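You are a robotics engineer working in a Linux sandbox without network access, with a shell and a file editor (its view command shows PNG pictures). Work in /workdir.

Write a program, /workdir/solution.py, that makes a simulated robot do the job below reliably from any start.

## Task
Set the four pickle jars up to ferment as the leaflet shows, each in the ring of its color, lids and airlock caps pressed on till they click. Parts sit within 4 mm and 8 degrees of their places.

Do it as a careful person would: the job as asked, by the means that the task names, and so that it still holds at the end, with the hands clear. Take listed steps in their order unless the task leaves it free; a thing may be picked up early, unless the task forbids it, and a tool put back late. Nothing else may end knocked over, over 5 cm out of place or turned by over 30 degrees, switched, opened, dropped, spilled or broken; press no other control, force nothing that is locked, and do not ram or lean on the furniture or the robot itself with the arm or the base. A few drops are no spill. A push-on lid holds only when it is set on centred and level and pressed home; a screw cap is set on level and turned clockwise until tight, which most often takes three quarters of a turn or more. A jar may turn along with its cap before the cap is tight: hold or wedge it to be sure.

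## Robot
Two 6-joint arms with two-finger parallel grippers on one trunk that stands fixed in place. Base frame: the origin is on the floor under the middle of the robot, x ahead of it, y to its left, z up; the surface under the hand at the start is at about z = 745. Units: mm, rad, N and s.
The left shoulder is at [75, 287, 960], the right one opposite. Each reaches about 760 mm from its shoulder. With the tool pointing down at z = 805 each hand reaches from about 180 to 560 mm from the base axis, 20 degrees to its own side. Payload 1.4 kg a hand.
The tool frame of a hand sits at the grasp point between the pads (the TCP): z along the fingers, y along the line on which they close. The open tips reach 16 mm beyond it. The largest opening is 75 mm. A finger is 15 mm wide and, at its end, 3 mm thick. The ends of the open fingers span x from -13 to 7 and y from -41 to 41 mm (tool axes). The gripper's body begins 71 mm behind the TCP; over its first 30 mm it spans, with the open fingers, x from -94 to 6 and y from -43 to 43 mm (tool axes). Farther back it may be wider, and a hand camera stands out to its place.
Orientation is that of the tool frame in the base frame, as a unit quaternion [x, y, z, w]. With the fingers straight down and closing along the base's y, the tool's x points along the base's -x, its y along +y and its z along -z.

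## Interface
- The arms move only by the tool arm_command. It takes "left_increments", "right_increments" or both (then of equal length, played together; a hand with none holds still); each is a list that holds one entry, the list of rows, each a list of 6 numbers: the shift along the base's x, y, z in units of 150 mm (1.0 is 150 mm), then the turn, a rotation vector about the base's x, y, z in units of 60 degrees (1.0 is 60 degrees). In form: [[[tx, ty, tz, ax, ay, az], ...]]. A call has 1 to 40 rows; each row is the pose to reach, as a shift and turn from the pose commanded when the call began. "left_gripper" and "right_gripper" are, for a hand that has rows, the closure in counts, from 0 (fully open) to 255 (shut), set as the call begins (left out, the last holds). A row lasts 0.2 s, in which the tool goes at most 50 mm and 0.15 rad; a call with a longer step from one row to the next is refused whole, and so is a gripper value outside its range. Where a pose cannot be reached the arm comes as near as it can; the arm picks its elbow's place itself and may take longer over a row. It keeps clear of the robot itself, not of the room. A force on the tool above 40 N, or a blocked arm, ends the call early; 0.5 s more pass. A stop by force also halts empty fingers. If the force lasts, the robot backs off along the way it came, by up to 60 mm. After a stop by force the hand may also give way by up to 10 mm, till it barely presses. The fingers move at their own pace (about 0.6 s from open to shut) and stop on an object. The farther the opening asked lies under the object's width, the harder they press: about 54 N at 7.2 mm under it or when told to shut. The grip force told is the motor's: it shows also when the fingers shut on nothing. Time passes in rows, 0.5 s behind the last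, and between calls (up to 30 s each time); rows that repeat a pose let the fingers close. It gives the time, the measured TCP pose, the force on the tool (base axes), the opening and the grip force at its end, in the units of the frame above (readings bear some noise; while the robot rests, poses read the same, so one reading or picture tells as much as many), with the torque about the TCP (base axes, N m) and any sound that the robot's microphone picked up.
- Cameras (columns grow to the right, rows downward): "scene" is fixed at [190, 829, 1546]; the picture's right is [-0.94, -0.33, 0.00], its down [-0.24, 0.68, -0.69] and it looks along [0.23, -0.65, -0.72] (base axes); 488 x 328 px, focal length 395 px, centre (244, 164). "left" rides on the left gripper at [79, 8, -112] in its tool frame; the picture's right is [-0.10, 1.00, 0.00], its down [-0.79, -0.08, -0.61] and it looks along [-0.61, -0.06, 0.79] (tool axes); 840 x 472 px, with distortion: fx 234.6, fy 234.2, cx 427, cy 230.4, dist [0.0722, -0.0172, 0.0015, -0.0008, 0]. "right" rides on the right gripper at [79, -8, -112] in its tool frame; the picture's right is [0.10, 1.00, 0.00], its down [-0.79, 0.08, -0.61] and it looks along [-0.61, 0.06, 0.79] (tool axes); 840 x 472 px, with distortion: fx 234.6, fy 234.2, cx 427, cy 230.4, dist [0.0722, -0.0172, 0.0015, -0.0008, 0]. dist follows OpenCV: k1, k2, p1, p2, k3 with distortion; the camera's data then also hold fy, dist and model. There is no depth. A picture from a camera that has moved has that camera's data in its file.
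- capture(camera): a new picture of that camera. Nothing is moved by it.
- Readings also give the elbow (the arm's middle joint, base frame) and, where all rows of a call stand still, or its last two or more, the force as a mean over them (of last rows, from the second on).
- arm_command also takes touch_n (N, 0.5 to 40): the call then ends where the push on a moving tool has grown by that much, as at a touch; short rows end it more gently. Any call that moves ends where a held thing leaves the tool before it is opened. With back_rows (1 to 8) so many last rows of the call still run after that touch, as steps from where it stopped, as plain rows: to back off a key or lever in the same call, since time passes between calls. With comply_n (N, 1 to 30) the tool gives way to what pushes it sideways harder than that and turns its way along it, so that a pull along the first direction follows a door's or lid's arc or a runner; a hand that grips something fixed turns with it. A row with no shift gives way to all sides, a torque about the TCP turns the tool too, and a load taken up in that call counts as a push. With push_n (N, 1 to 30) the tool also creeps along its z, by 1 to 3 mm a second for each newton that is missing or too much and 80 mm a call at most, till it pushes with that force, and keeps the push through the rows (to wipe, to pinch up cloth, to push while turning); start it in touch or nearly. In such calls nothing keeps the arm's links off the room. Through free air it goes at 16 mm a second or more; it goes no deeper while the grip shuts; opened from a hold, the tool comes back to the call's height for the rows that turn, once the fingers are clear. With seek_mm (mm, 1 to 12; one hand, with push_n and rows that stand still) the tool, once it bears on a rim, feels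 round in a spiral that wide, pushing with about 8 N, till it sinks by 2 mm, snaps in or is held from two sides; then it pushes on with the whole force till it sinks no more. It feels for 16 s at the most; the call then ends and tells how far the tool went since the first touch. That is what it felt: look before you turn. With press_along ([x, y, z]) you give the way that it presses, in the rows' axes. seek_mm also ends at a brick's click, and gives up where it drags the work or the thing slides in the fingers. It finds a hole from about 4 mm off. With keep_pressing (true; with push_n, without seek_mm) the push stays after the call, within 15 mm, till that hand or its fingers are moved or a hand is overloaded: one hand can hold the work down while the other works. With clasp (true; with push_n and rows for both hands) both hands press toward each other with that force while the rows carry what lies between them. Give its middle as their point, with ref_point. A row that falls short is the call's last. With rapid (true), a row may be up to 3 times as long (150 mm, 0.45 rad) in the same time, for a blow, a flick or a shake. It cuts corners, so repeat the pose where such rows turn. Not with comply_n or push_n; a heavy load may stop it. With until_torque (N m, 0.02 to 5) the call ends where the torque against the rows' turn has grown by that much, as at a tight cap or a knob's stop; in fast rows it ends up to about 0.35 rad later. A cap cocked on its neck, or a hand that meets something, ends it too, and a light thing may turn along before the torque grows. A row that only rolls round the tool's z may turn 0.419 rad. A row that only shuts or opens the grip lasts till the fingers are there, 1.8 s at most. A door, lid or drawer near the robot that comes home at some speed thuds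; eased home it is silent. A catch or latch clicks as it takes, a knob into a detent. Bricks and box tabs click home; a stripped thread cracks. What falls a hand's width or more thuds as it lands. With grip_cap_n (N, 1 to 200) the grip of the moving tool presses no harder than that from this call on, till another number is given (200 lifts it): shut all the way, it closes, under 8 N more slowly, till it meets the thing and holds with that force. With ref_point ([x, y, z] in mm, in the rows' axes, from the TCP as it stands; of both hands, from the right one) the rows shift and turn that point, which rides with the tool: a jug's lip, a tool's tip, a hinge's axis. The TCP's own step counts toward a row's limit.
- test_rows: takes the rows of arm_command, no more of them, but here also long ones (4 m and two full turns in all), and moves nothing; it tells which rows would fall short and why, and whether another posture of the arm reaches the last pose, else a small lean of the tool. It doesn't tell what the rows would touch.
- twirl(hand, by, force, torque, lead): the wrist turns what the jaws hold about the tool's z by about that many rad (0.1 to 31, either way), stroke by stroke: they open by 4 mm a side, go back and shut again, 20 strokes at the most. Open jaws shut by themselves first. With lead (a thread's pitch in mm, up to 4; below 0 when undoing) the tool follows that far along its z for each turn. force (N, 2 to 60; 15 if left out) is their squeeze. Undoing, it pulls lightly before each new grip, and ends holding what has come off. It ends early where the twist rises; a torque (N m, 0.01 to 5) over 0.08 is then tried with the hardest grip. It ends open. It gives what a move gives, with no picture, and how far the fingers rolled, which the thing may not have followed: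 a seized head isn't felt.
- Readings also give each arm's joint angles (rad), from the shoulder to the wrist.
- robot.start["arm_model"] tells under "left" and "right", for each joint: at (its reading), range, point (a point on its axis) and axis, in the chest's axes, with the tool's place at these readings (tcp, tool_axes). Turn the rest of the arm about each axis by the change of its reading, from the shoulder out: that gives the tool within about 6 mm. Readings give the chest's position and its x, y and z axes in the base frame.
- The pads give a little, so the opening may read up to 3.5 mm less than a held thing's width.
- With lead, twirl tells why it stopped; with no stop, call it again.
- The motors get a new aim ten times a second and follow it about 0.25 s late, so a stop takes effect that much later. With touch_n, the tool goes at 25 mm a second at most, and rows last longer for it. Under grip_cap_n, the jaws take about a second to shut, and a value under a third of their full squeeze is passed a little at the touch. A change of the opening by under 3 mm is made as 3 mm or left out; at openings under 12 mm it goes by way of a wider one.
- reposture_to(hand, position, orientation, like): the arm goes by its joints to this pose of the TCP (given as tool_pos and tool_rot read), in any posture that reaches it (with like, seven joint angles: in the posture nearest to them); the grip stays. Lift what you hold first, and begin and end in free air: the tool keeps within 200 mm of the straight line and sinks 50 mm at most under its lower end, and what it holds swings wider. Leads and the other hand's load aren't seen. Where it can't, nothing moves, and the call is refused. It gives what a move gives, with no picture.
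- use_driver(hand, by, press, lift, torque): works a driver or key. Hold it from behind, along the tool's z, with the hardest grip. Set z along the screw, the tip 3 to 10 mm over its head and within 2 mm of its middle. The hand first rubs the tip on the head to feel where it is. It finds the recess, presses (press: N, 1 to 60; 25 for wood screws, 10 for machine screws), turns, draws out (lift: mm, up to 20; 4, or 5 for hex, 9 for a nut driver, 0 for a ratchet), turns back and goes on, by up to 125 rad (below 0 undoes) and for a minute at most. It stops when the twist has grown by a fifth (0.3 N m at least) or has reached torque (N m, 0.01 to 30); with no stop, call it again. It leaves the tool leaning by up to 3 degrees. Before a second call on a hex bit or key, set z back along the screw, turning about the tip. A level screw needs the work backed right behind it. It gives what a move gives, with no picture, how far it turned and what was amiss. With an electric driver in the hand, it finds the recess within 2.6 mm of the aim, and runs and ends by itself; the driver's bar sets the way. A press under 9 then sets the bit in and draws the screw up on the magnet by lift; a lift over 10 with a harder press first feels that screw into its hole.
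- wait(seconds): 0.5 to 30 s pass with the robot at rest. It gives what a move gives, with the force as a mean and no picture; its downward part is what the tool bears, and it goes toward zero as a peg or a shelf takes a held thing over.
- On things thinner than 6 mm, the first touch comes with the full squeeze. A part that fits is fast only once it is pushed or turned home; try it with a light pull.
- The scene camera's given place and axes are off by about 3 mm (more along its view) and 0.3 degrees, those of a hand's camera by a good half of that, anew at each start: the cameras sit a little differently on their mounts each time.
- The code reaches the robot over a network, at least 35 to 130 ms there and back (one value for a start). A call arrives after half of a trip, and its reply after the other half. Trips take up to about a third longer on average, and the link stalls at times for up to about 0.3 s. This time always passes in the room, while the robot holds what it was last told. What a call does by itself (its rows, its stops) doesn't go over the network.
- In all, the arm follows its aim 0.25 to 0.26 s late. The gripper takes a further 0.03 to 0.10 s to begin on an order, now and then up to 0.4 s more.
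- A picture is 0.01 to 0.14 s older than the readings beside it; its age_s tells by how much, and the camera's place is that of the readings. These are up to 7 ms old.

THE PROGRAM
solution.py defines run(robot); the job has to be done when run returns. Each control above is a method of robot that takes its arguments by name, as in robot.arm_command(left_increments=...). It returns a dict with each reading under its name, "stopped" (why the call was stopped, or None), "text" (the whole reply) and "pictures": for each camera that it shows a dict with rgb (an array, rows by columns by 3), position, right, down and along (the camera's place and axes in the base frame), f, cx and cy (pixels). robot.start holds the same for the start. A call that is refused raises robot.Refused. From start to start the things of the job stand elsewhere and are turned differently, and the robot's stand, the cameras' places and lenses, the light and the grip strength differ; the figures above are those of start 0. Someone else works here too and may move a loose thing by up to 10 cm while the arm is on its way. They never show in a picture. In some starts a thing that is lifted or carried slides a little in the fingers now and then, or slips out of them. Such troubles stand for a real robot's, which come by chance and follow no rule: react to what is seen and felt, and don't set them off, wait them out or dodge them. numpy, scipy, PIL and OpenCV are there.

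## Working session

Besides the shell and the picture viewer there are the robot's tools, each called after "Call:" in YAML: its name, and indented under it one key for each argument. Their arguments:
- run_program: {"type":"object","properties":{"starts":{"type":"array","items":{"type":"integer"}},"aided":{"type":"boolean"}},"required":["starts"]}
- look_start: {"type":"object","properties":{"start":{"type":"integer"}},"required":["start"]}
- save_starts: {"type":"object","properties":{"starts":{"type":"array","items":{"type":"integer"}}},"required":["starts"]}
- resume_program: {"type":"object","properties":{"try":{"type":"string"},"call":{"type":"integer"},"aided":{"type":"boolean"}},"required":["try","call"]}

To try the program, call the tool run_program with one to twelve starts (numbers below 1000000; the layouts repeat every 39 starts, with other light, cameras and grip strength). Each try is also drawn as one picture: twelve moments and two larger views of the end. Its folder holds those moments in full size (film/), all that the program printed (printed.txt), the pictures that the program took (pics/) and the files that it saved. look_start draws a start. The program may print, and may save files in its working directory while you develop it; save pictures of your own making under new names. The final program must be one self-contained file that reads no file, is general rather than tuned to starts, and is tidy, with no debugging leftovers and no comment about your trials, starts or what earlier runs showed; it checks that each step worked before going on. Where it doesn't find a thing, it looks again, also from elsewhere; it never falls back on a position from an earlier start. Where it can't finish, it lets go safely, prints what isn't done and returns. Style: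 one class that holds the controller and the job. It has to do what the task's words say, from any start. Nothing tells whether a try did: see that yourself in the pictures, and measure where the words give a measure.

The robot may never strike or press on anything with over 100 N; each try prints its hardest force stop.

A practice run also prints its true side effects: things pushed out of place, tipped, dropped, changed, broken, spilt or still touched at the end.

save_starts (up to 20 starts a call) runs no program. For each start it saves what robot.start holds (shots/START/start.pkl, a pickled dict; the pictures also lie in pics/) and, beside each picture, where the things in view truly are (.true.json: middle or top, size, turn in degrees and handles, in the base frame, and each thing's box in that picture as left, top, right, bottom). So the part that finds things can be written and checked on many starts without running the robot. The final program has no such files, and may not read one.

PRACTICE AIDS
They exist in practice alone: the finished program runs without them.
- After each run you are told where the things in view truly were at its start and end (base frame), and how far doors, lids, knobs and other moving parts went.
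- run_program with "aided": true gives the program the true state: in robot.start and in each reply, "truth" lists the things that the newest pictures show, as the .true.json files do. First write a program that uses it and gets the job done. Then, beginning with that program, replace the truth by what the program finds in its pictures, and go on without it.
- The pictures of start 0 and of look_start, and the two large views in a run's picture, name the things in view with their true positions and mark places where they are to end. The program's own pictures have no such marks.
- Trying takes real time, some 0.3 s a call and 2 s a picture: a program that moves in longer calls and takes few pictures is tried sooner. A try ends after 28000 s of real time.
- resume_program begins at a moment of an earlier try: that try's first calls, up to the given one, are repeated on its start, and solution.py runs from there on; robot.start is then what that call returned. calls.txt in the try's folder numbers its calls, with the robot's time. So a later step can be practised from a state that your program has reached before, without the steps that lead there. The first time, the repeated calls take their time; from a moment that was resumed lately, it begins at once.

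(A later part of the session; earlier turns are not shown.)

View /workdir/v/s0.png

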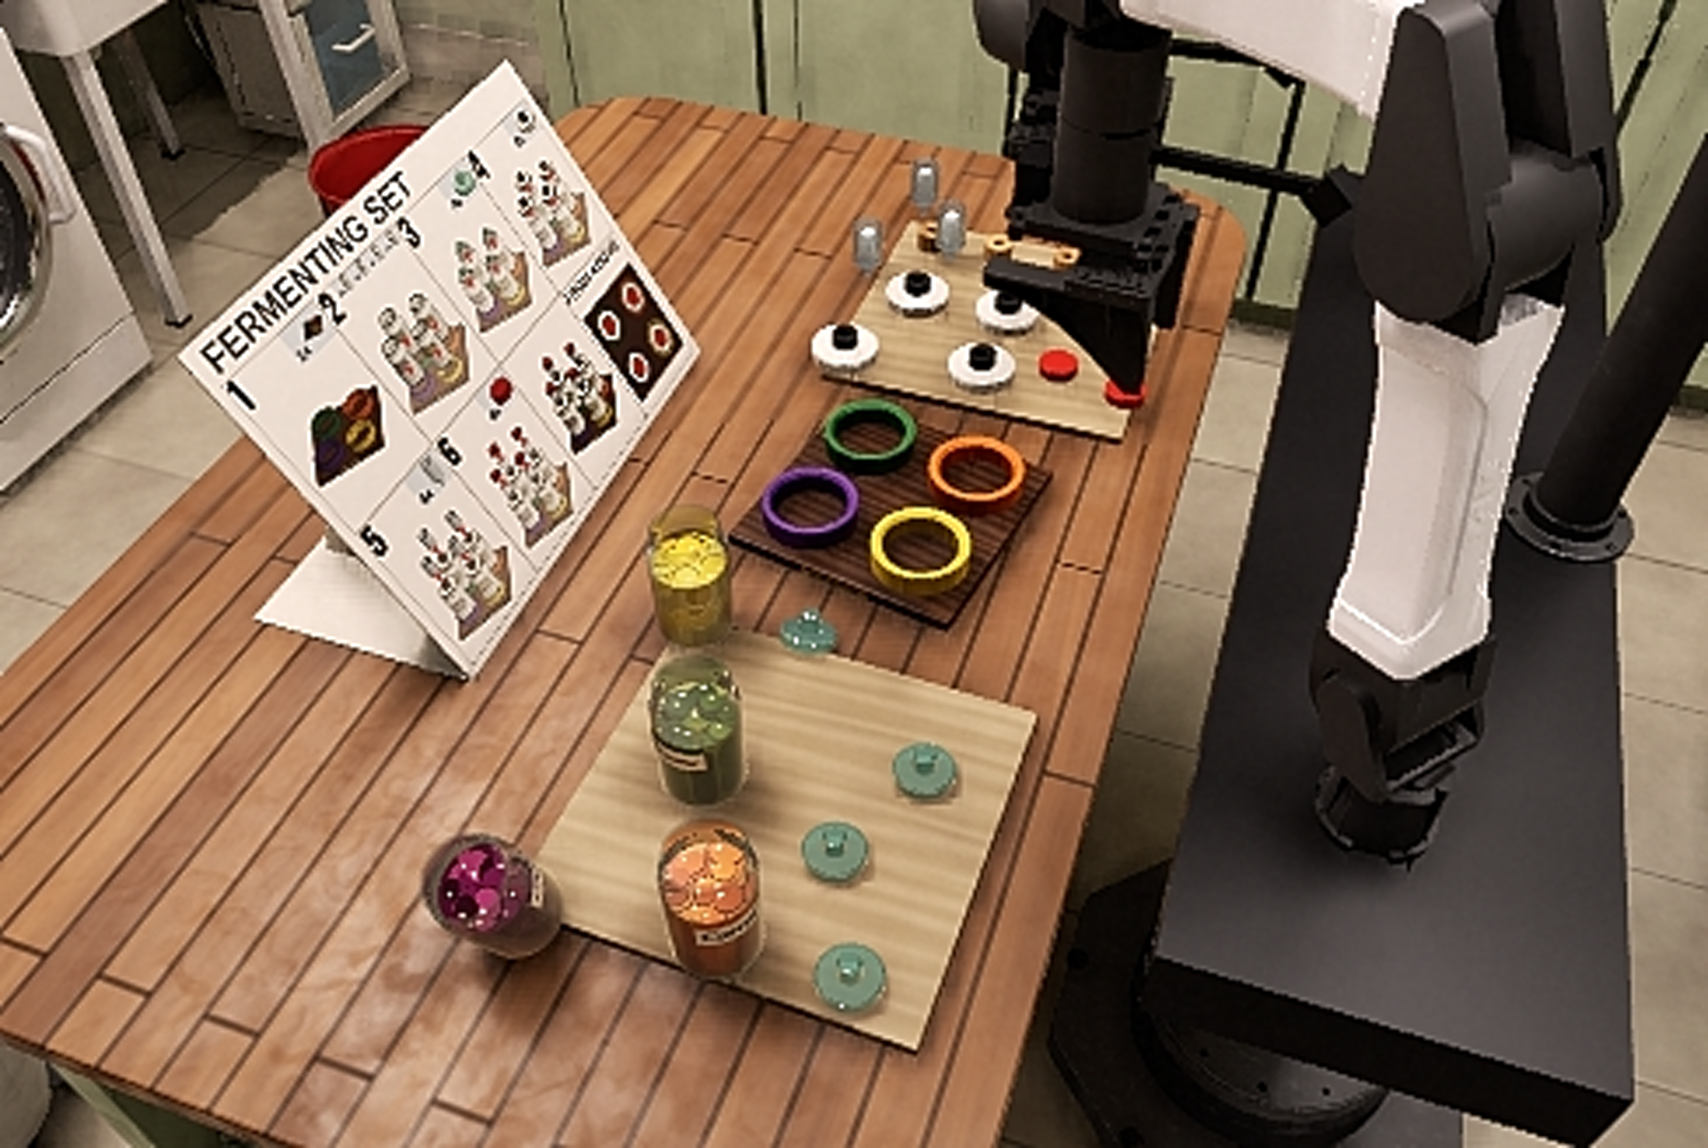

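View /workdir/v/m0.png

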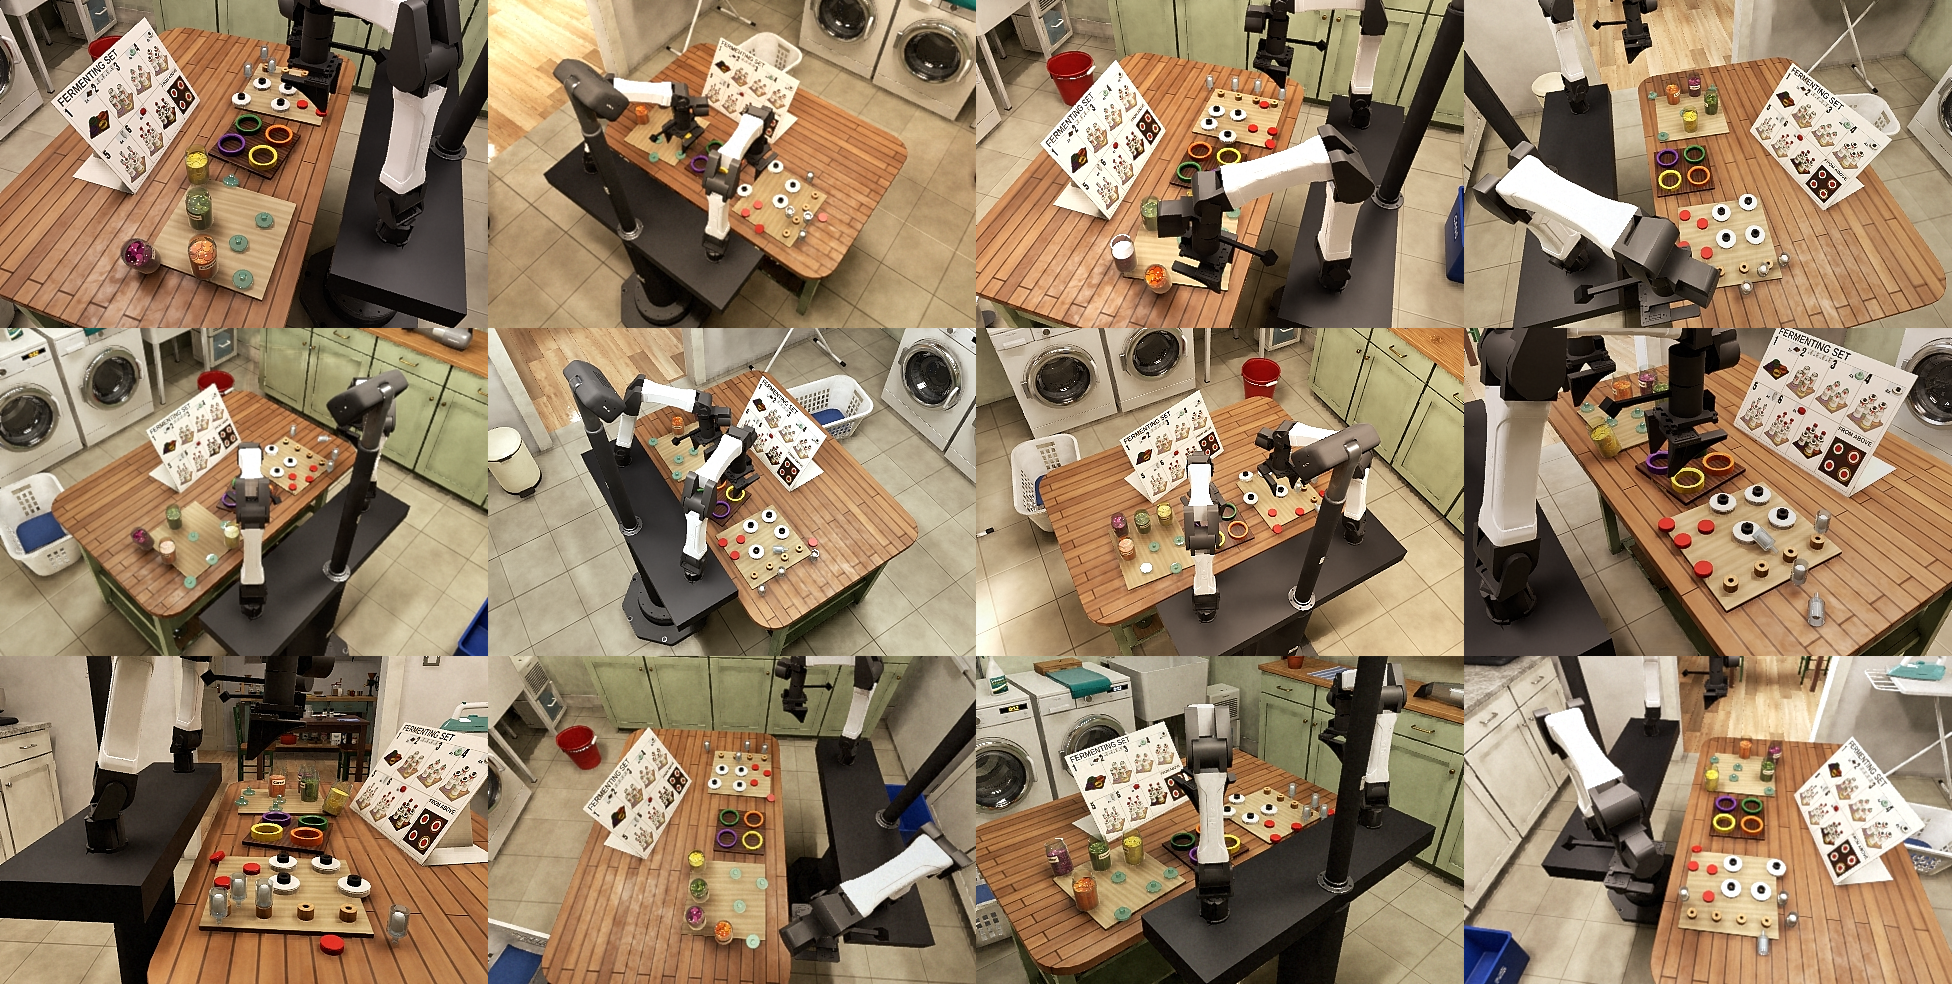

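```bash
cd /workdir; cat > truthlib.py <<'E'
import json,glob
def truth(i):
    T={}
    for c in ['scene','left','right']:
        for t in json.load(open(f'shots/{i}/pics/000_{c}.true.json'))['things']:
            T[(t['name'],tuple(t['centre']))]=t
    return list(T.values())
E
python3 -c "
from truthlib import *
import collections
for i in range(39):
    T=truth(i)
    print(i,len(T),dict(collections.Counter(t['name'].split()[-1] for t in T)))
    for t in T:
        if t['tilt']>2 or t['name'].endswith('caddy'): print('    ',t['name'],t['centre'],t['yaw'],t['tilt'],t['foot_top_z'], [k for k in t if k not in ('name','centre','size','yaw','tilt','foot_top_z','box')])
"
```

```text
0 16 {'caddy': 1, 'jar': 4, 'weight': 4, 'airlock': 4, 'lid': 2, 'cap': 1}
     fermenting caddy [441.0, 40.0, 762.0] 170.0 0 [745.0, 780.0] []
     pickling weight [456.0, 196.0, 765.0] -3.0 23 [744.0, 785.0] []
     cabbage pickle jar [548.0, 493.0, 801.0] -43.0 20 [740.0, 861.0] []
1 16 {'caddy': 1, 'jar': 4, 'weight': 4, 'airlock': 4, 'lid': 2, 'cap': 1}
     fermenting caddy [418.0, -28.0, 762.0] -90.0 0 [745.0, 780.0] []
     pickling weight [282.0, 208.0, 764.0] 80.0 22 [742.0, 787.0] []
2 16 {'caddy': 1, 'jar': 4, 'weight': 4, 'airlock': 4, 'lid': 2, 'cap': 1}
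     fermenting caddy [490.0, -50.0, 762.0] -90.0 0 [745.0, 780.0] []
     carrot pickle jar [473.0, 396.0, 801.0] -5.0 20 [742.0, 859.0] []
     airlock cap [329.0, -219.0, 759.0] 155.0 28 [744.0, 773.0] []
3 16 {'caddy': 1, 'jar': 4, 'weight': 4, 'airlock': 4, 'lid': 2, 'cap': 1}
     fermenting caddy [392.0, 1.0, 762.0] -94.0 0 [745.0, 780.0] []
     pickling weight [334.0, 435.0, 764.0] -11.0 21 [741.0, 787.0] []
     pickling weight [606.0, 419.0, 766.0] -133.0 30 [739.0, 793.0] []
4 16 {'caddy': 1, 'jar': 4, 'weight': 4, 'airlock': 4, 'lid': 2, 'cap': 1}
     fermenting caddy [464.0, -108.0, 762.0] -160.0 0 [745.0, 780.0] []
     cabbage pickle jar [578.0, 343.0, 800.0] 147.0 20 [740.0, 861.0] []
     pickling weight [328.0, 335.0, 765.0] 68.0 24 [741.0, 789.0] []
     airlock [458.0, -634.0, 760.0] -43.0 90 [739.0, 781.0] []
5 16 {'caddy': 1, 'jar': 4, 'weight': 4, 'airlock': 4, 'lid': 2, 'cap': 1}
     fermenting caddy [335.0, -9.0, 762.0] 20.0 0 [745.0, 780.0] []
     airlock [411.0, -351.0, 770.0] 57.0 90 [749.0, 791.0] []
     cabbage pickle jar [499.0, 446.0, 800.0] -64.0 17 [742.0, 858.0] []
6 16 {'caddy': 1, 'jar': 4, 'weight': 4, 'airlock': 4, 'lid': 2, 'cap': 1}
     fermenting caddy [388.0, 66.0, 762.0] 177.0 0 [745.0, 780.0] []
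     airlock [273.0, -329.0, 760.0] 91.0 90 [744.0, 776.0] []
     fermenting lid [566.0, -154.0, 767.0] -66.0 20 [742.0, 793.0] []
     airlock cap [274.0, -125.0, 758.0] 18.0 27 [743.0, 773.0] []
7 16 {'caddy': 1, 'jar': 4, 'weight': 4, 'airlock': 4, 'lid': 2, 'cap': 1}
     fermenting caddy [538.0, -24.0, 762.0] -81.0 0 [745.0, 780.0] []
     airlock [524.0, -344.0, 772.0] 85.0 63 [743.0, 802.0] []
     lemon pickle jar [390.0, 162.0, 800.0] 170.0 19 [743.0, 858.0] []
     airlock [505.0, -508.0, 760.0] 135.0 90 [739.0, 781.0] []
8 16 {'caddy': 1, 'jar': 4, 'weight': 4, 'airlock': 4, 'lid': 2, 'cap': 1}
     fermenting caddy [392.0, 47.0, 762.0] -104.0 0 [745.0, 780.0] []
     lemon pickle jar [537.0, 233.0, 801.0] 142.0 20 [740.0, 861.0] []
     airlock cap [225.0, -120.0, 758.0] 127.0 27 [741.0, 775.0] []
9 16 {'caddy': 1, 'jar': 4, 'weight': 4, 'airlock': 4, 'lid': 2, 'cap': 1}
     fermenting caddy [501.0, 21.0, 762.0] 178.0 0 [745.0, 780.0] []
     pickling weight [445.0, 439.0, 765.0] 68.0 25 [742.0, 789.0] []
     airlock cap [375.0, -154.0, 756.0] 113.0 19 [743.0, 769.0] []
10 16 {'caddy': 1, 'jar': 4, 'weight': 4, 'airlock': 4, 'lid': 2, 'cap': 1}
     fermenting caddy [397.0, 66.0, 762.0] -90.0 0 [745.0, 780.0] []
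     cabbage pickle jar [579.0, 463.0, 800.0] -154.0 18 [742.0, 859.0] []
11 16 {'caddy': 1, 'jar': 4, 'weight': 4, 'airlock': 4, 'lid': 2, 'cap': 1}
     fermenting caddy [477.0, -81.0, 762.0] -89.0 0 [745.0, 780.0] []
     airlock [566.0, -537.0, 760.0] 179.0 90 [739.0, 781.0] []
12 16 {'caddy': 1, 'jar': 4, 'weight': 4, 'airlock': 4, 'lid': 2, 'cap': 1}
     fermenting caddy [420.0, -7.0, 762.0] 6.0 0 [745.0, 780.0] []
     airlock [365.0, -345.0, 770.0] 59.0 90 [752.0, 787.0] []
     fermenting lid [609.0, -177.0, 765.0] -50.0 16 [743.0, 788.0] []
13 16 {'caddy': 1, 'jar': 4, 'weight': 4, 'airlock': 4, 'lid': 2, 'cap': 1}
     fermenting caddy [453.0, -35.0, 762.0] -94.0 0 [745.0, 780.0] []
     pickling weight [410.0, 112.0, 765.0] -159.0 23 [741.0, 788.0] []
14 16 {'caddy': 1, 'jar': 4, 'weight': 4, 'airlock': 4, 'lid': 2, 'cap': 1}
     fermenting caddy [507.0, -49.0, 762.0] -85.0 0 [745.0, 780.0] []
     cucumber pickle jar [679.0, 243.0, 800.0] 88.0 19 [744.0, 857.0] []
     airlock [737.0, -427.0, 760.0] -97.0 90 [739.0, 781.0] []
     airlock [429.0, -582.0, 760.0] -177.0 90 [739.0, 781.0] []
     cabbage pickle jar [608.0, 395.0, 800.0] 171.0 17 [743.0, 857.0] []
     fermenting lid [668.0, -261.0, 766.0] 165.0 17 [743.0, 789.0] []
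     airlock cap [401.0, -201.0, 759.0] 164.0 31 [742.0, 776.0] []
15 16 {'caddy': 1, 'jar': 4, 'weight': 4, 'airlock': 4, 'lid': 2, 'cap': 1}
     fermenting caddy [434.0, -6.0, 762.0] -95.0 0 [745.0, 780.0] []
     carrot pickle jar [451.0, 431.0, 800.0] -82.0 15 [744.0, 855.0] []
     airlock [430.0, -337.0, 770.0] 122.0 90 [749.0, 791.0] []
16 16 {'caddy': 1, 'jar': 4, 'weight': 4, 'airlock': 4, 'lid': 2, 'cap': 1}
     fermenting caddy [490.0, 100.0, 762.0] -90.0 0 [745.0, 780.0] []
     pickling weight [475.0, 255.0, 765.0] -39.0 23 [741.0, 789.0] []
     airlock [452.0, -339.0, 760.0] 8.0 90 [742.0, 777.0] []
     airlock [534.0, -403.0, 760.0] -127.0 90 [742.0, 777.0] []
     fermenting lid [630.0, -203.0, 764.0] 113.0 12 [743.0, 785.0] []
17 16 {'caddy': 1, 'jar': 4, 'weight': 4, 'airlock': 4, 'lid': 2, 'cap': 1}
     fermenting caddy [411.0, -40.0, 762.0] -94.0 0 [745.0, 780.0] []
     airlock [426.0, -527.0, 760.0] 108.0 90 [741.0, 779.0] []
     airlock [469.0, -571.0, 760.0] 174.0 90 [739.0, 781.0] []
18 16 {'caddy': 1, 'jar': 4, 'weight': 4, 'airlock': 4, 'lid': 2, 'cap': 1}
     fermenting caddy [463.0, 120.0, 762.0] -83.0 0 [745.0, 780.0] []
19 16 {'caddy': 1, 'jar': 4, 'weight': 4, 'airlock': 4, 'lid': 2, 'cap': 1}
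     fermenting caddy [490.0, 50.0, 762.0] -90.0 0 [745.0, 780.0] []
     airlock [631.0, -461.0, 760.0] 25.0 90 [739.0, 781.0] []
     pickling weight [432.0, 201.0, 765.0] -30.0 25 [740.0, 790.0] []
     fermenting lid [623.0, -123.0, 764.0] 146.0 12 [742.0, 786.0] []
20 16 {'caddy': 1, 'jar': 4, 'weight': 4, 'airlock': 4, 'lid': 2, 'cap': 1}
     fermenting caddy [516.0, 68.0, 762.0] 172.0 0 [745.0, 780.0] []
     fermenting lid [695.0, -120.0, 766.0] 130.0 18 [744.0, 789.0] []
     airlock cap [416.0, -120.0, 757.0] -105.0 20 [743.0, 770.0] []
21 16 {'caddy': 1, 'jar': 4, 'weight': 4, 'airlock': 4, 'lid': 2, 'cap': 1}
     fermenting caddy [479.0, 51.0, 762.0] -24.0 0 [745.0, 780.0] []
     cabbage pickle jar [628.0, 435.0, 801.0] -65.0 21 [741.0, 861.0] []
     pickling weight [389.0, 486.0, 764.0] 91.0 22 [744.0, 785.0] []
22 16 {'caddy': 1, 'jar': 4, 'weight': 4, 'airlock': 4, 'lid': 2, 'cap': 1}
     fermenting caddy [536.0, -25.0, 762.0] -87.0 0 [745.0, 780.0] []
     cucumber pickle jar [671.0, 258.0, 800.0] -43.0 17 [741.0, 859.0] []
     airlock [644.0, -553.0, 760.0] -153.0 90 [739.0, 781.0] []
     airlock [583.0, -493.0, 760.0] -123.0 90 [742.0, 777.0] []
     fermenting lid [670.0, -238.0, 766.0] -42.0 16 [741.0, 790.0] []
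     fermenting lid [664.0, -354.0, 767.0] 41.0 20 [741.0, 794.0] []
23 16 {'caddy': 1, 'jar': 4, 'weight': 4, 'airlock': 4, 'lid': 2, 'cap': 1}
     fermenting caddy [501.0, 49.0, 762.0] -94.0 0 [745.0, 780.0] []
     cucumber pickle jar [670.0, 332.0, 801.0] -147.0 20 [741.0, 860.0] []
     carrot pickle jar [489.0, 528.0, 775.0] 5.0 90 [740.0, 810.0] []
     cabbage pickle jar [584.0, 478.0, 801.0] -172.0 21 [743.0, 858.0] []
     fermenting lid [679.0, -145.0, 764.0] -45.0 13 [742.0, 786.0] []
24 16 {'caddy': 1, 'jar': 4, 'weight': 4, 'airlock': 4, 'lid': 2, 'cap': 1}
     fermenting caddy [386.0, -10.0, 762.0] -90.0 0 [745.0, 780.0] []
     pickling weight [372.0, 170.0, 765.0] -64.0 26 [741.0, 790.0] []
     lemon pickle jar [527.0, 202.0, 800.0] -155.0 16 [742.0, 857.0] []
     fermenting lid [526.0, -188.0, 765.0] -120.0 13 [742.0, 787.0] []
25 16 {'caddy': 1, 'jar': 4, 'weight': 4, 'airlock': 4, 'lid': 2, 'cap': 1}
     fermenting caddy [440.0, 50.0, 762.0] -90.0 0 [745.0, 780.0] []
     fermenting lid [577.0, -143.0, 764.0] -153.0 13 [743.0, 786.0] []
26 16 {'caddy': 1, 'jar': 4, 'weight': 4, 'airlock': 4, 'lid': 2, 'cap': 1}
     fermenting caddy [492.0, -89.0, 762.0] -102.0 0 [745.0, 780.0] []
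     airlock [493.0, -539.0, 760.0] 9.0 90 [742.0, 777.0] []
     fermenting lid [640.0, -263.0, 766.0] -16.0 17 [743.0, 789.0] []
     fermenting lid [679.0, -402.0, 764.0] 74.0 13 [743.0, 785.0] []
27 16 {'caddy': 1, 'jar': 4, 'weight': 4, 'airlock': 4, 'lid': 2, 'cap': 1}
     fermenting caddy [506.0, 0.0, 762.0] -89.0 0 [745.0, 780.0] []
     pickling weight [375.0, 146.0, 766.0] -2.0 30 [744.0, 789.0] []
     cabbage pickle jar [632.0, 418.0, 801.0] 151.0 20 [741.0, 860.0] []
     pickling weight [400.0, 423.0, 765.0] 142.0 25 [740.0, 790.0] []
     airlock [646.0, -499.0, 760.0] -179.0 90 [740.0, 780.0] []
     airlock cap [435.0, -150.0, 759.0] -140.0 30 [741.0, 777.0] []
28 16 {'caddy': 1, 'jar': 4, 'weight': 4, 'airlock': 4, 'lid': 2, 'cap': 1}
     fermenting caddy [398.0, 24.0, 762.0] -94.0 0 [745.0, 780.0] []
     pickling weight [263.0, 245.0, 767.0] 101.0 32 [742.0, 791.0] []
     lemon pickle jar [571.0, 231.0, 800.0] 42.0 16 [741.0, 859.0] []
     fermenting lid [570.0, -116.0, 764.0] 166.0 12 [742.0, 785.0] []
29 16 {'caddy': 1, 'jar': 4, 'weight': 4, 'airlock': 4, 'lid': 2, 'cap': 1}
     fermenting caddy [465.0, 73.0, 762.0] 173.0 0 [745.0, 780.0] []
     lemon pickle jar [317.0, 260.0, 800.0] -98.0 18 [743.0, 857.0] []
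     fermenting lid [619.0, -121.0, 764.0] -29.0 13 [742.0, 786.0] []
     fermenting lid [615.0, -240.0, 767.0] 88.0 19 [745.0, 789.0] []
30 16 {'caddy': 1, 'jar': 4, 'weight': 4, 'airlock': 4, 'lid': 2, 'cap': 1}
     fermenting caddy [478.0, -45.0, 762.0] -89.0 0 [745.0, 780.0] []
     cabbage pickle jar [553.0, 396.0, 800.0] 40.0 18 [741.0, 860.0] []
     pickling weight [318.0, 332.0, 766.0] -10.0 31 [742.0, 791.0] []
     airlock [478.0, -589.0, 760.0] -179.0 90 [739.0, 781.0] []
31 16 {'caddy': 1, 'jar': 4, 'weight': 4, 'airlock': 4, 'lid': 2, 'cap': 1}
     fermenting caddy [411.0, 48.0, 762.0] -87.0 0 [745.0, 780.0] []
     pickling weight [274.0, 292.0, 765.0] -179.0 25 [744.0, 786.0] []
     fermenting lid [539.0, -112.0, 766.0] 14.0 18 [741.0, 791.0] []
32 16 {'caddy': 1, 'jar': 4, 'weight': 4, 'airlock': 4, 'lid': 2, 'cap': 1}
     fermenting caddy [485.0, 8.0, 762.0] -88.0 0 [745.0, 780.0] []
     pickling weight [318.0, 178.0, 764.0] 91.0 22 [743.0, 786.0] []
     airlock [395.0, -401.0, 770.0] 31.0 90 [749.0, 791.0] []
     lemon pickle jar [483.0, 111.0, 792.0] -42.0 65 [735.0, 850.0] []
     airlock cap [327.0, -151.0, 756.0] -94.0 19 [742.0, 770.0] []
33 16 {'caddy': 1, 'jar': 4, 'weight': 4, 'airlock': 4, 'lid': 2, 'cap': 1}
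     fermenting caddy [585.0, -54.0, 762.0] -87.0 0 [745.0, 780.0] []
     airlock [582.0, -504.0, 762.0] 16.0 73 [733.0, 790.0] []
     carrot pickle jar [428.0, 301.0, 800.0] 84.0 17 [744.0, 856.0] []
     pickling weight [454.0, 384.0, 765.0] -12.0 24 [742.0, 788.0] []
     fermenting lid [729.0, -255.0, 764.0] -123.0 12 [743.0, 786.0] []
34 16 {'caddy': 1, 'jar': 4, 'weight': 4, 'airlock': 4, 'lid': 2, 'cap': 1}
     fermenting caddy [542.0, 37.0, 762.0] -159.0 0 [745.0, 780.0] []
     fermenting lid [665.0, -257.0, 767.0] 34.0 19 [741.0, 793.0] []
35 16 {'caddy': 1, 'jar': 4, 'weight': 4, 'airlock': 4, 'lid': 2, 'cap': 1}
     fermenting caddy [490.0, 50.0, 762.0] -90.0 0 [745.0, 780.0] []
     cabbage pickle jar [631.0, 452.0, 800.0] 35.0 19 [741.0, 860.0] []
     lemon pickle jar [572.0, 185.0, 800.0] -75.0 17 [742.0, 858.0] []
36 16 {'caddy': 1, 'jar': 4, 'weight': 4, 'airlock': 4, 'lid': 2, 'cap': 1}
     fermenting caddy [482.0, 2.0, 762.0] -180.0 0 [745.0, 780.0] []
     airlock [627.0, -405.0, 760.0] -116.0 90 [739.0, 781.0] []
     airlock [439.0, -326.0, 770.0] -147.0 90 [752.0, 787.0] []
     pickling weight [363.0, 310.0, 765.0] 118.0 23 [741.0, 788.0] []
37 16 {'caddy': 1, 'jar': 4, 'weight': 4, 'airlock': 4, 'lid': 2, 'cap': 1}
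     fermenting caddy [411.0, -111.0, 762.0] -88.0 0 [745.0, 780.0] []
     airlock [387.0, -537.0, 760.0] -180.0 90 [739.0, 781.0] []
     lemon pickle jar [581.0, 58.0, 800.0] -83.0 15 [743.0, 857.0] []
     fermenting lid [572.0, -274.0, 764.0] 2.0 13 [744.0, 785.0] []
     airlock cap [285.0, -261.0, 758.0] -150.0 25 [743.0, 773.0] []
38 16 {'caddy': 1, 'jar': 4, 'weight': 4, 'airlock': 4, 'lid': 2, 'cap': 1}
     fermenting caddy [512.0, -83.0, 762.0] 79.0 0 [745.0, 780.0] []
     airlock cap [381.0, -248.0, 756.0] -175.0 19 [743.0, 770.0] []
```

View /workdir/v/m1.png

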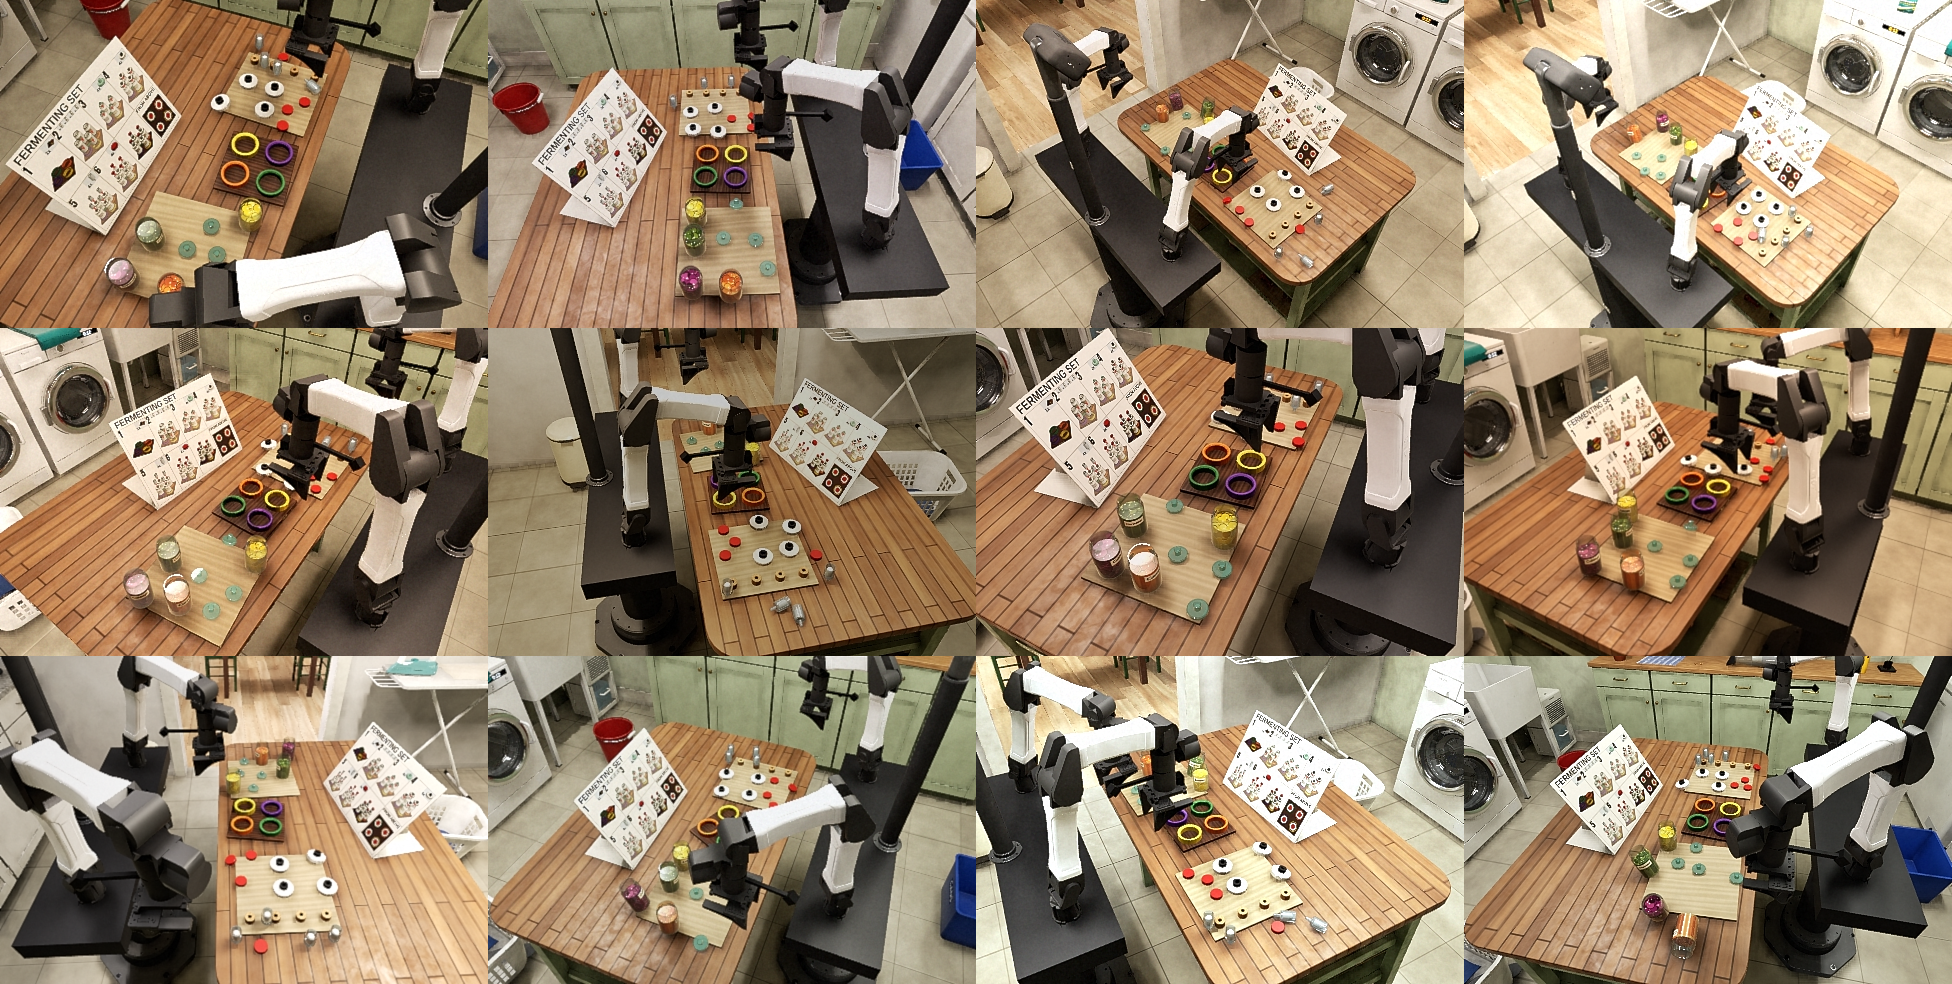

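```bash
cd /workdir
cat > solution.py <<'E'
import numpy as np, pickle, time, os, sys
from scipy.spatial.transform import Rotation as Rot

def run(robot):
    print(os.getcwd(), sys.version, os.cpu_count(), sys.path, [a for a in dir(robot) if not a.startswith('_')])
    log=[]
    cmd={h:(np.array(robot.start[h+'_tool_pos'],float),Rot.from_quat(robot.start[h+'_tool_rot'])) for h in ('left','right')}
    def move(h,p,R,**k):
        p0,R0=cmd[h]; p=np.array(p,float)
        rv=(R*R0.inv()).as_rotvec()
        n=int(max(2,np.ceil(np.linalg.norm(p-p0)/35),np.ceil(np.linalg.norm(rv)/0.11)))
        rows=[list((p-p0)*s/150)+list(rv*s/np.radians(60)) for s in np.linspace(0,1,n+1)[1:]]
        t=time.time()
        r=robot.arm_command(**{h+'_increments':[rows]},**k)
        cmd[h]=(p,R)
        print('MOVE',h,p,'real',round(time.time()-t,2),list(r['pictures']))
        print(r['text'])
        print('err',np.round(np.array(r[h+'_tool_pos'])-p,1),np.round(np.degrees((Rot.from_quat(r[h+'_tool_rot'])*R.inv()).as_rotvec()),1))
        log.append(r)
        return r
    def cap(c):
        t=time.time()
        r=robot.capture(camera=c); log.append(r)
        print('CAP',c,round(time.time()-t,2),r['text'],list(r))
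    D=Rot.from_quat([0,1,0,0])
    def ori(yaw,pitch): return Rot.from_euler('z',yaw,degrees=True)*Rot.from_euler('y',-pitch,degrees=True)*D
    move('right',[350,-280,960],ori(0,0)); cap('right')
    move('left',[480,120,1000],ori(-10,30)); cap('left')
    move('left',[540,60,980],ori(-10,40)); cap('left')
    move('left',[400,330,960],ori(0,0)); cap('left')
    move('left',[340,300,820],ori(0,0)); cap('left')
    move('left',[340,300,920],ori(0,0))
    move('left',[440,340,900],ori(0,0)); cap('left')
    move('right',[420,-240,830],ori(0,0)); cap('right')
    move('right',[440,-316,850],ori(0,0)); cap('right')
    move('right',[300,-170,810],ori(0,0)); cap('right')
    move('right',[300,-170,900],ori(0,0))
    move('right',[420,0,860],ori(40,0)); cap('right')
    try:
        print(robot.test_rows(right_increments=[[[0.5,0,0,0,0,0],[1,0,0,0,0,0],[2,0,0,0,0,0]]])['text'])
    except Exception as e: print(e)
    pickle.dump(log,open('log.pkl','wb'))
E
```

```text
(no output)
```

Call:
run_program:
  starts: [0]
  aided: true

```text
start 0: the program ran to its end; ended at 22 s after 23 calls; force stops 0; side effects: none; picture: runs/004_start0/film.png
truly, at the start (base frame, mm): fermenting caddy middle [441.0, 40.0, 762.0], turned 170.0 degrees; cucumber pickle jar middle [480.0, 339.0, 804.0], turned 169.0 degrees; pickling weight middle [372.0, 372.0, 768.0], turned -178.0 degrees; airlock middle [573.0, -276.0, 775.0], turned -103.0 degrees; carrot pickle jar middle [421.0, 452.0, 804.0], turned -129.0 degrees; pickling weight middle [456.0, 196.0, 765.0], turned -3.0 degrees; airlock middle [554.0, -403.0, 775.0], turned 43.0 degrees; cabbage pickle jar middle [548.0, 493.0, 801.0], turned -43.0 degrees; pickling weight middle [332.0, 453.0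, 768.0], turned 34.0 degrees; airlock middle [500.0, -316.0, 785.0], turned -11.0 degrees; lemon pickle jar middle [543.0, 211.0, 804.0], turned 19.0 degrees; pickling weight middle [336.0, 291.0, 768.0], turned 117.0 degrees; airlock middle [291.0, -319.0, 785.0], turned -146.0 degrees; fermenting lid middle [547.0, -137.0, 768.0], turned 176.0 degrees; airlock cap middle [290.0, -161.0, 761.0], turned -120.0 degrees; fermenting lid middle [510.0, -240.0, 768.0], turned -90.0 degrees
truly, at the end (base frame, mm): fermenting caddy middle [441.0, 40.0, 762.0], turned 170.0 degrees; cucumber pickle jar middle [480.0, 339.0, 804.0], turned 169.0 degrees; pickling weight middle [372.0, 372.0, 768.0], turned -178.0 degrees; airlock middle [573.0, -276.0, 775.0], turned -103.0 degrees; carrot pickle jar middle [421.0, 452.0, 804.0], turned -129.0 degrees; pickling weight middle [456.0, 196.0, 765.0], turned -3.0 degrees; airlock middle [554.0, -403.0, 775.0], turned 43.0 degrees; cabbage pickle jar middle [548.0, 493.0, 801.0], turned -43.0 degrees; pickling weight middle [332.0, 453.0, 768.0], turned 34.0 degrees; airlock middle [500.0, -316.0, 785.0], turned -11.0 degrees; lemon pickle jar middle [543.0, 211.0, 804.0], turned 19.0 degrees; pickling weight middle [336.0, 291.0, 768.0], turned 117.0 degrees; fermenting lid middle [547.0, -137.0, 768.0], turned 176.0 degrees; fermenting lid middle [510.0, -240.0, 768.0], turned -90.0 degrees; airlock cap middle [355.0, -178.0, 761.0], turned -90.0 degrees; fermenting lid middle [420.0, -150.0, 768.0], turned -90.0 degrees
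0.016, 1.0, -0.006, -0.018]
right_ft_force: [6.2, 2.5, -3.1]
right_wrist_torque: [-0.07, 0.05, 0.1]
right_grip_width: 74.9
right_finger_force: 0.2
right_joint angles: [0.424, 0.386, 0.0, 2.105, 0.691, 1.569, 0.393]
right_elbow: [169.0, -251.0, 1204.9]
right joints allow a turn about the tool's z of: [1.571, -2.618]
chest position: [-0.1, 0.0, 960.1]
chest axes: [[1.0, 0.0, 0.0], [0.0, 1.0, 0.0], [0.0, 0.0, 1.0]]
err [-5.3 -4.9 -2.4] [-0.7  2.1  1.8]
CAP right 0.81 taken ['stopped', 'text', 'taken', 'truth', 'pictures']
MOVE right [ 300. -170.  900.] real 0.85 []
time_s: 19.5
left_tool_pos: [437.7, 338.2, 903.6]
left_tool_rot: [-0.001, 1.0, 0.005, 0.005]
left_ft_force: [-9.7, -1.2, -1.9]
left_wrist_torque: [0.07, -0.05, 0.02]
left_grip_width: 74.9
left_finger_force: 0.1
left_joint angles: [-0.087, 0.607, 0.0, 1.333, 1.19, 1.581, -0.084]
left_elbow: [229.9, 315.0, 1177.0]
right_tool_pos: [303.6, -169.7, 891.4]
right_tool_rot: [-0.005, 1.0, 0.003, 0.005]
right_ft_force: [0.0, -0.7, -2.3]
right_wrist_torque: [0.07, -0.07, 0.11]
right_grip_width: 74.9
right_finger_force: 0.0
right_joint angles: [0.426, 0.213, 0.0, 1.944, 0.972, 1.569, 0.415]
right_elbow: [129.0, -269.2, 1217.8]
right joints allow a turn about the tool's z of: [1.571, -2.618]
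chest position: [-0.1, 0.0, 960.1]
chest axes: [[1.0, 0.0, 0.0], [0.0, 1.0, 0.0], [0.0, 0.0, 1.0]]
err [ 3.6  0.3 -8.6] [ 0.3 -0.6  0.6]
MOVE right [420.   0. 860.] real 1.3 []
time_s: 21.5
left_tool_pos: [437.9, 338.6, 903.7]
left_tool_rot: [-0.002, 1.0, 0.005, 0.005]
left_ft_force: [-9.8, -3.3, -1.7]
left_wrist_torque: [0.06, -0.08, 0.08]
left_grip_width: 74.9
left_finger_force: 0.0
left_joint angles: [-0.087, 0.607, 0.0, 1.333, 1.19, 1.581, -0.084]
left_elbow: [229.9, 315.0, 1177.0]
right_tool_pos: [429.8, 9.1, 861.8]
right_tool_rot: [-0.325, 0.945, 0.014, 0.03]
right_ft_force: [-6.6, -5.9, -2.0]
right_wrist_torque: [-0.01, -0.05, -0.07]
right_grip_width: 74.9
right_finger_force: 0.1
right_joint angles: [0.693, 1.141, 0.0, 0.532, 1.401, 1.566, 0.028]
right_elbow: [259.9, -134.0, 1070.0]
right joints allow a turn about the tool's z of: [2.094, -2.094]
chest position: [-0.1, 0.0, 960.1]
chest axes: [[1.0, 0.0, 0.0], [0.0, 1.0, 0.0], [0.0, 0.0, 1.0]]
err [9.8 9.1 1.8] [ 2.7 -2.7 -2. ]
CAP right 0.83 taken ['stopped', 'text', 'taken', 'truth', 'pictures']
right hand would fall short: row 1, 2, 3 (row 1: joint 4 at its end (1 is at the shoulder); short by 69.0 mm and 0.0 rad; no clear posture reaches the last pose from here)
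```

```bash
cd /workdir/runs/004_start0; ls -R . | head -60; head -c 1500 printed.txt; cat calls.txt | cut -c1-150 | head -5; grep -E "^(err|MOVE|CAP)" printed.txt
```

```text
.:
calls.txt
film
film.png
log.pkl
pics
printed.txt
solution.py

./film:
00_0s.png
01_0s.png
02_5s.png
03_5s.png
04_5s.png
05_11s.png
06_11s.png
07_18s.png
08_18s.png
09_18s.png
10_22s.png
11_22s.png

./pics:
000_left.json
000_left.png
000_right.json
000_right.png
000_scene.json
000_scene.png
002_right.json
002_right.png
004_left.json
004_left.png
007_left.json
007_left.png
009_left.json
009_left.png
011_left.json
011_left.png
015_left.json
015_left.png
017_right.json
017_right.png
019_right.json
019_right.png
022_right.json
022_right.png
025_right.json
025_right.png
MOVE right [ 350. -280.  960.] real 1.07 []
time_s: 1.6
left_tool_pos: [250.9, 102.2, 1020.1]
left_tool_rot: [0.006, 1.0, -0.006, -0.003]
left_ft_force: [-0.6, 0.1, -0.5]
left_wrist_torque: [0.02, 0.02, 0.0]
left_grip_width: 74.9
left_finger_force: 0.1
left_joint angles: [0.695, 0.143, 0.0, 1.513, 1.484, 1.557, 0.682]
left_elbow: [103.8, 263.0, 1220.9]
right_tool_pos: [342.7, -279.3, 961.1]
right_tool_rot: [0.014, 1.0, -0.004, -0.006]
right_ft_force: [-6.8, 0.0, -2.5]
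right_wrist_torque: [0.02, 0.08, -0.09]
right_grip_width: 74.9
right_finger_force: 0.1
right_joint angles: [0.063, 0.223, 0.0, 1.653, 1.278, 1.578, 0.091]
right_elbow: [139.0, -294.9, 1217.0]
right joints allow a turn about the tool's z of: [2.094, -2.094]
chest position: [-0.1, 0.0, 960.1]
chest axes: [[1.0, 0.0, 0.0], [0.0, 1.0, 0.0], [0.0, 0.0, 1.0]]
err [-7.3  0.7  1.1] [-0.5  0.7 -1.6]
CAP right 0.82 taken ['stopped', 'text', 'taken', 'truth', 'pictures']
MOVE left [ 480.  120. 1000.] real 1.53 []
time_s: 3.9
left_tool_pos: [461 1.6 s arm_command
2 1.8 s capture
3 3.9 s arm_command
4 4.1 s capture
5 5.3 s arm_command
MOVE right [ 350. -280.  960.] real 1.07 []
err [-7.3  0.7  1.1] [-0.5  0.7 -1.6]
CAP right 0.82 taken ['stopped', 'text', 'taken', 'truth', 'pictures']
MOVE left [ 480.  120. 1000.] real 1.53 []
err [-11.5  -1.1  -2.1] [-0.2  1.8  0.2]
CAP left 0.96 taken ['stopped', 'text', 'taken', 'truth', 'pictures']
MOVE left [540.  60. 980.] real 0.8 []
err [-10.2   4.6  -2.5] [ 0.4  2.1 -1. ]
CAP left 0.91 taken ['stopped', 'text', 'taken', 'truth', 'pictures']
MOVE left [400. 330. 960.] real 1.56 []
err [ 8.7 -2.  -2.4] [ 0.6 -1.3  1. ]
CAP left 0.75 taken ['stopped', 'text', 'taken', 'truth', 'pictures']
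MOVE left [340. 300. 820.] real 1.07 []
err [-8.   2.9  0.7] [ 0.5  2.4 -0.6]
CAP left 0.72 taken ['stopped', 'text', 'taken', 'truth', 'pictures']
MOVE left [340. 300. 920.] real 0.84 []
err [ 4.5  2.9 -9.3] [ 0.5 -0.6 -0.3]
MOVE left [440. 340. 900.] real 1.07 []
err [ 1.5 -2.1  2.1] [ 0.7 -1.6  0.3]
CAP left 0.75 taken ['stopped', 'text', 'taken', 'truth', 'pictures']
MOVE right [ 420. -240.  830.] real 1.09 []
err [-11.   -5.7   2.9] [-0.6  1.5  0.5]
CAP right 0.88 taken ['stopped', 'text', 'taken', 'truth', 'pictures']
MOVE right [ 440. -316.  850.] real 0.82 []
err [2.4 0.9 4. ] [-0.3 -1.7 -1.5]
CAP right 0.74 taken ['stopped', 'text', 'taken', 'truth', 'pictures']
MOVE right [ 300. -170.  810.] real 1.26 []
err [-5.3 -4.9 -2.4] [-0.7  2.1  1.8]
CAP right 0.81 taken ['stopped', 'text', 'taken', 'truth', 'pictures']
MOVE right [ 300. -170.  900.] real 0.85 []
err [ 3.6  0.3 -8.6] [ 0.3 -0.6  0.6]
MOVE right [420.   0. 860.] real 1.3 []
err [9.8 9.1 1.8] [ 2.7 -2.7 -2. ]
CAP right 0.83 taken ['stopped', 'text', 'taken', 'truth', 'pictures']
```

View /workdir/runs/004_start0/film.png

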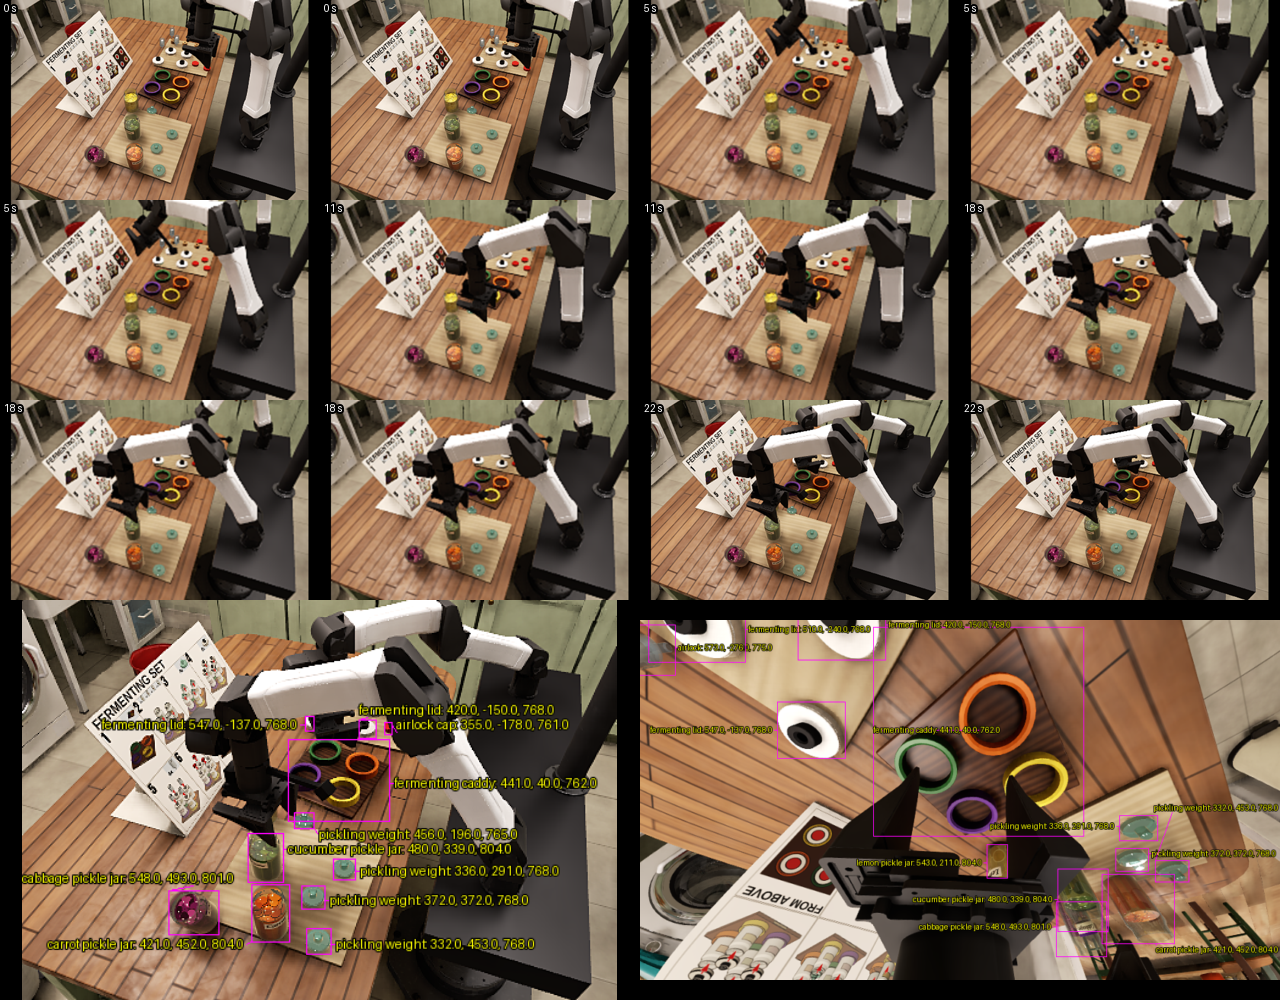

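```bash
cd /workdir; python3 -c "
import cv2,numpy as np
P='runs/004_start0/pics/'
r=lambda n: cv2.rotate(cv2.imread(P+n+'.png'),cv2.ROTATE_180)
cv2.imwrite('v/a.png',np.vstack([np.hstack([r('004_left'),r('007_left')]),np.hstack([r('009_left'),r('011_left')]),np.hstack([r('015_left'),r('002_right')]),np.hstack([r('017_right'),r('019_right')])]))
"
```

```text
(no output)
```

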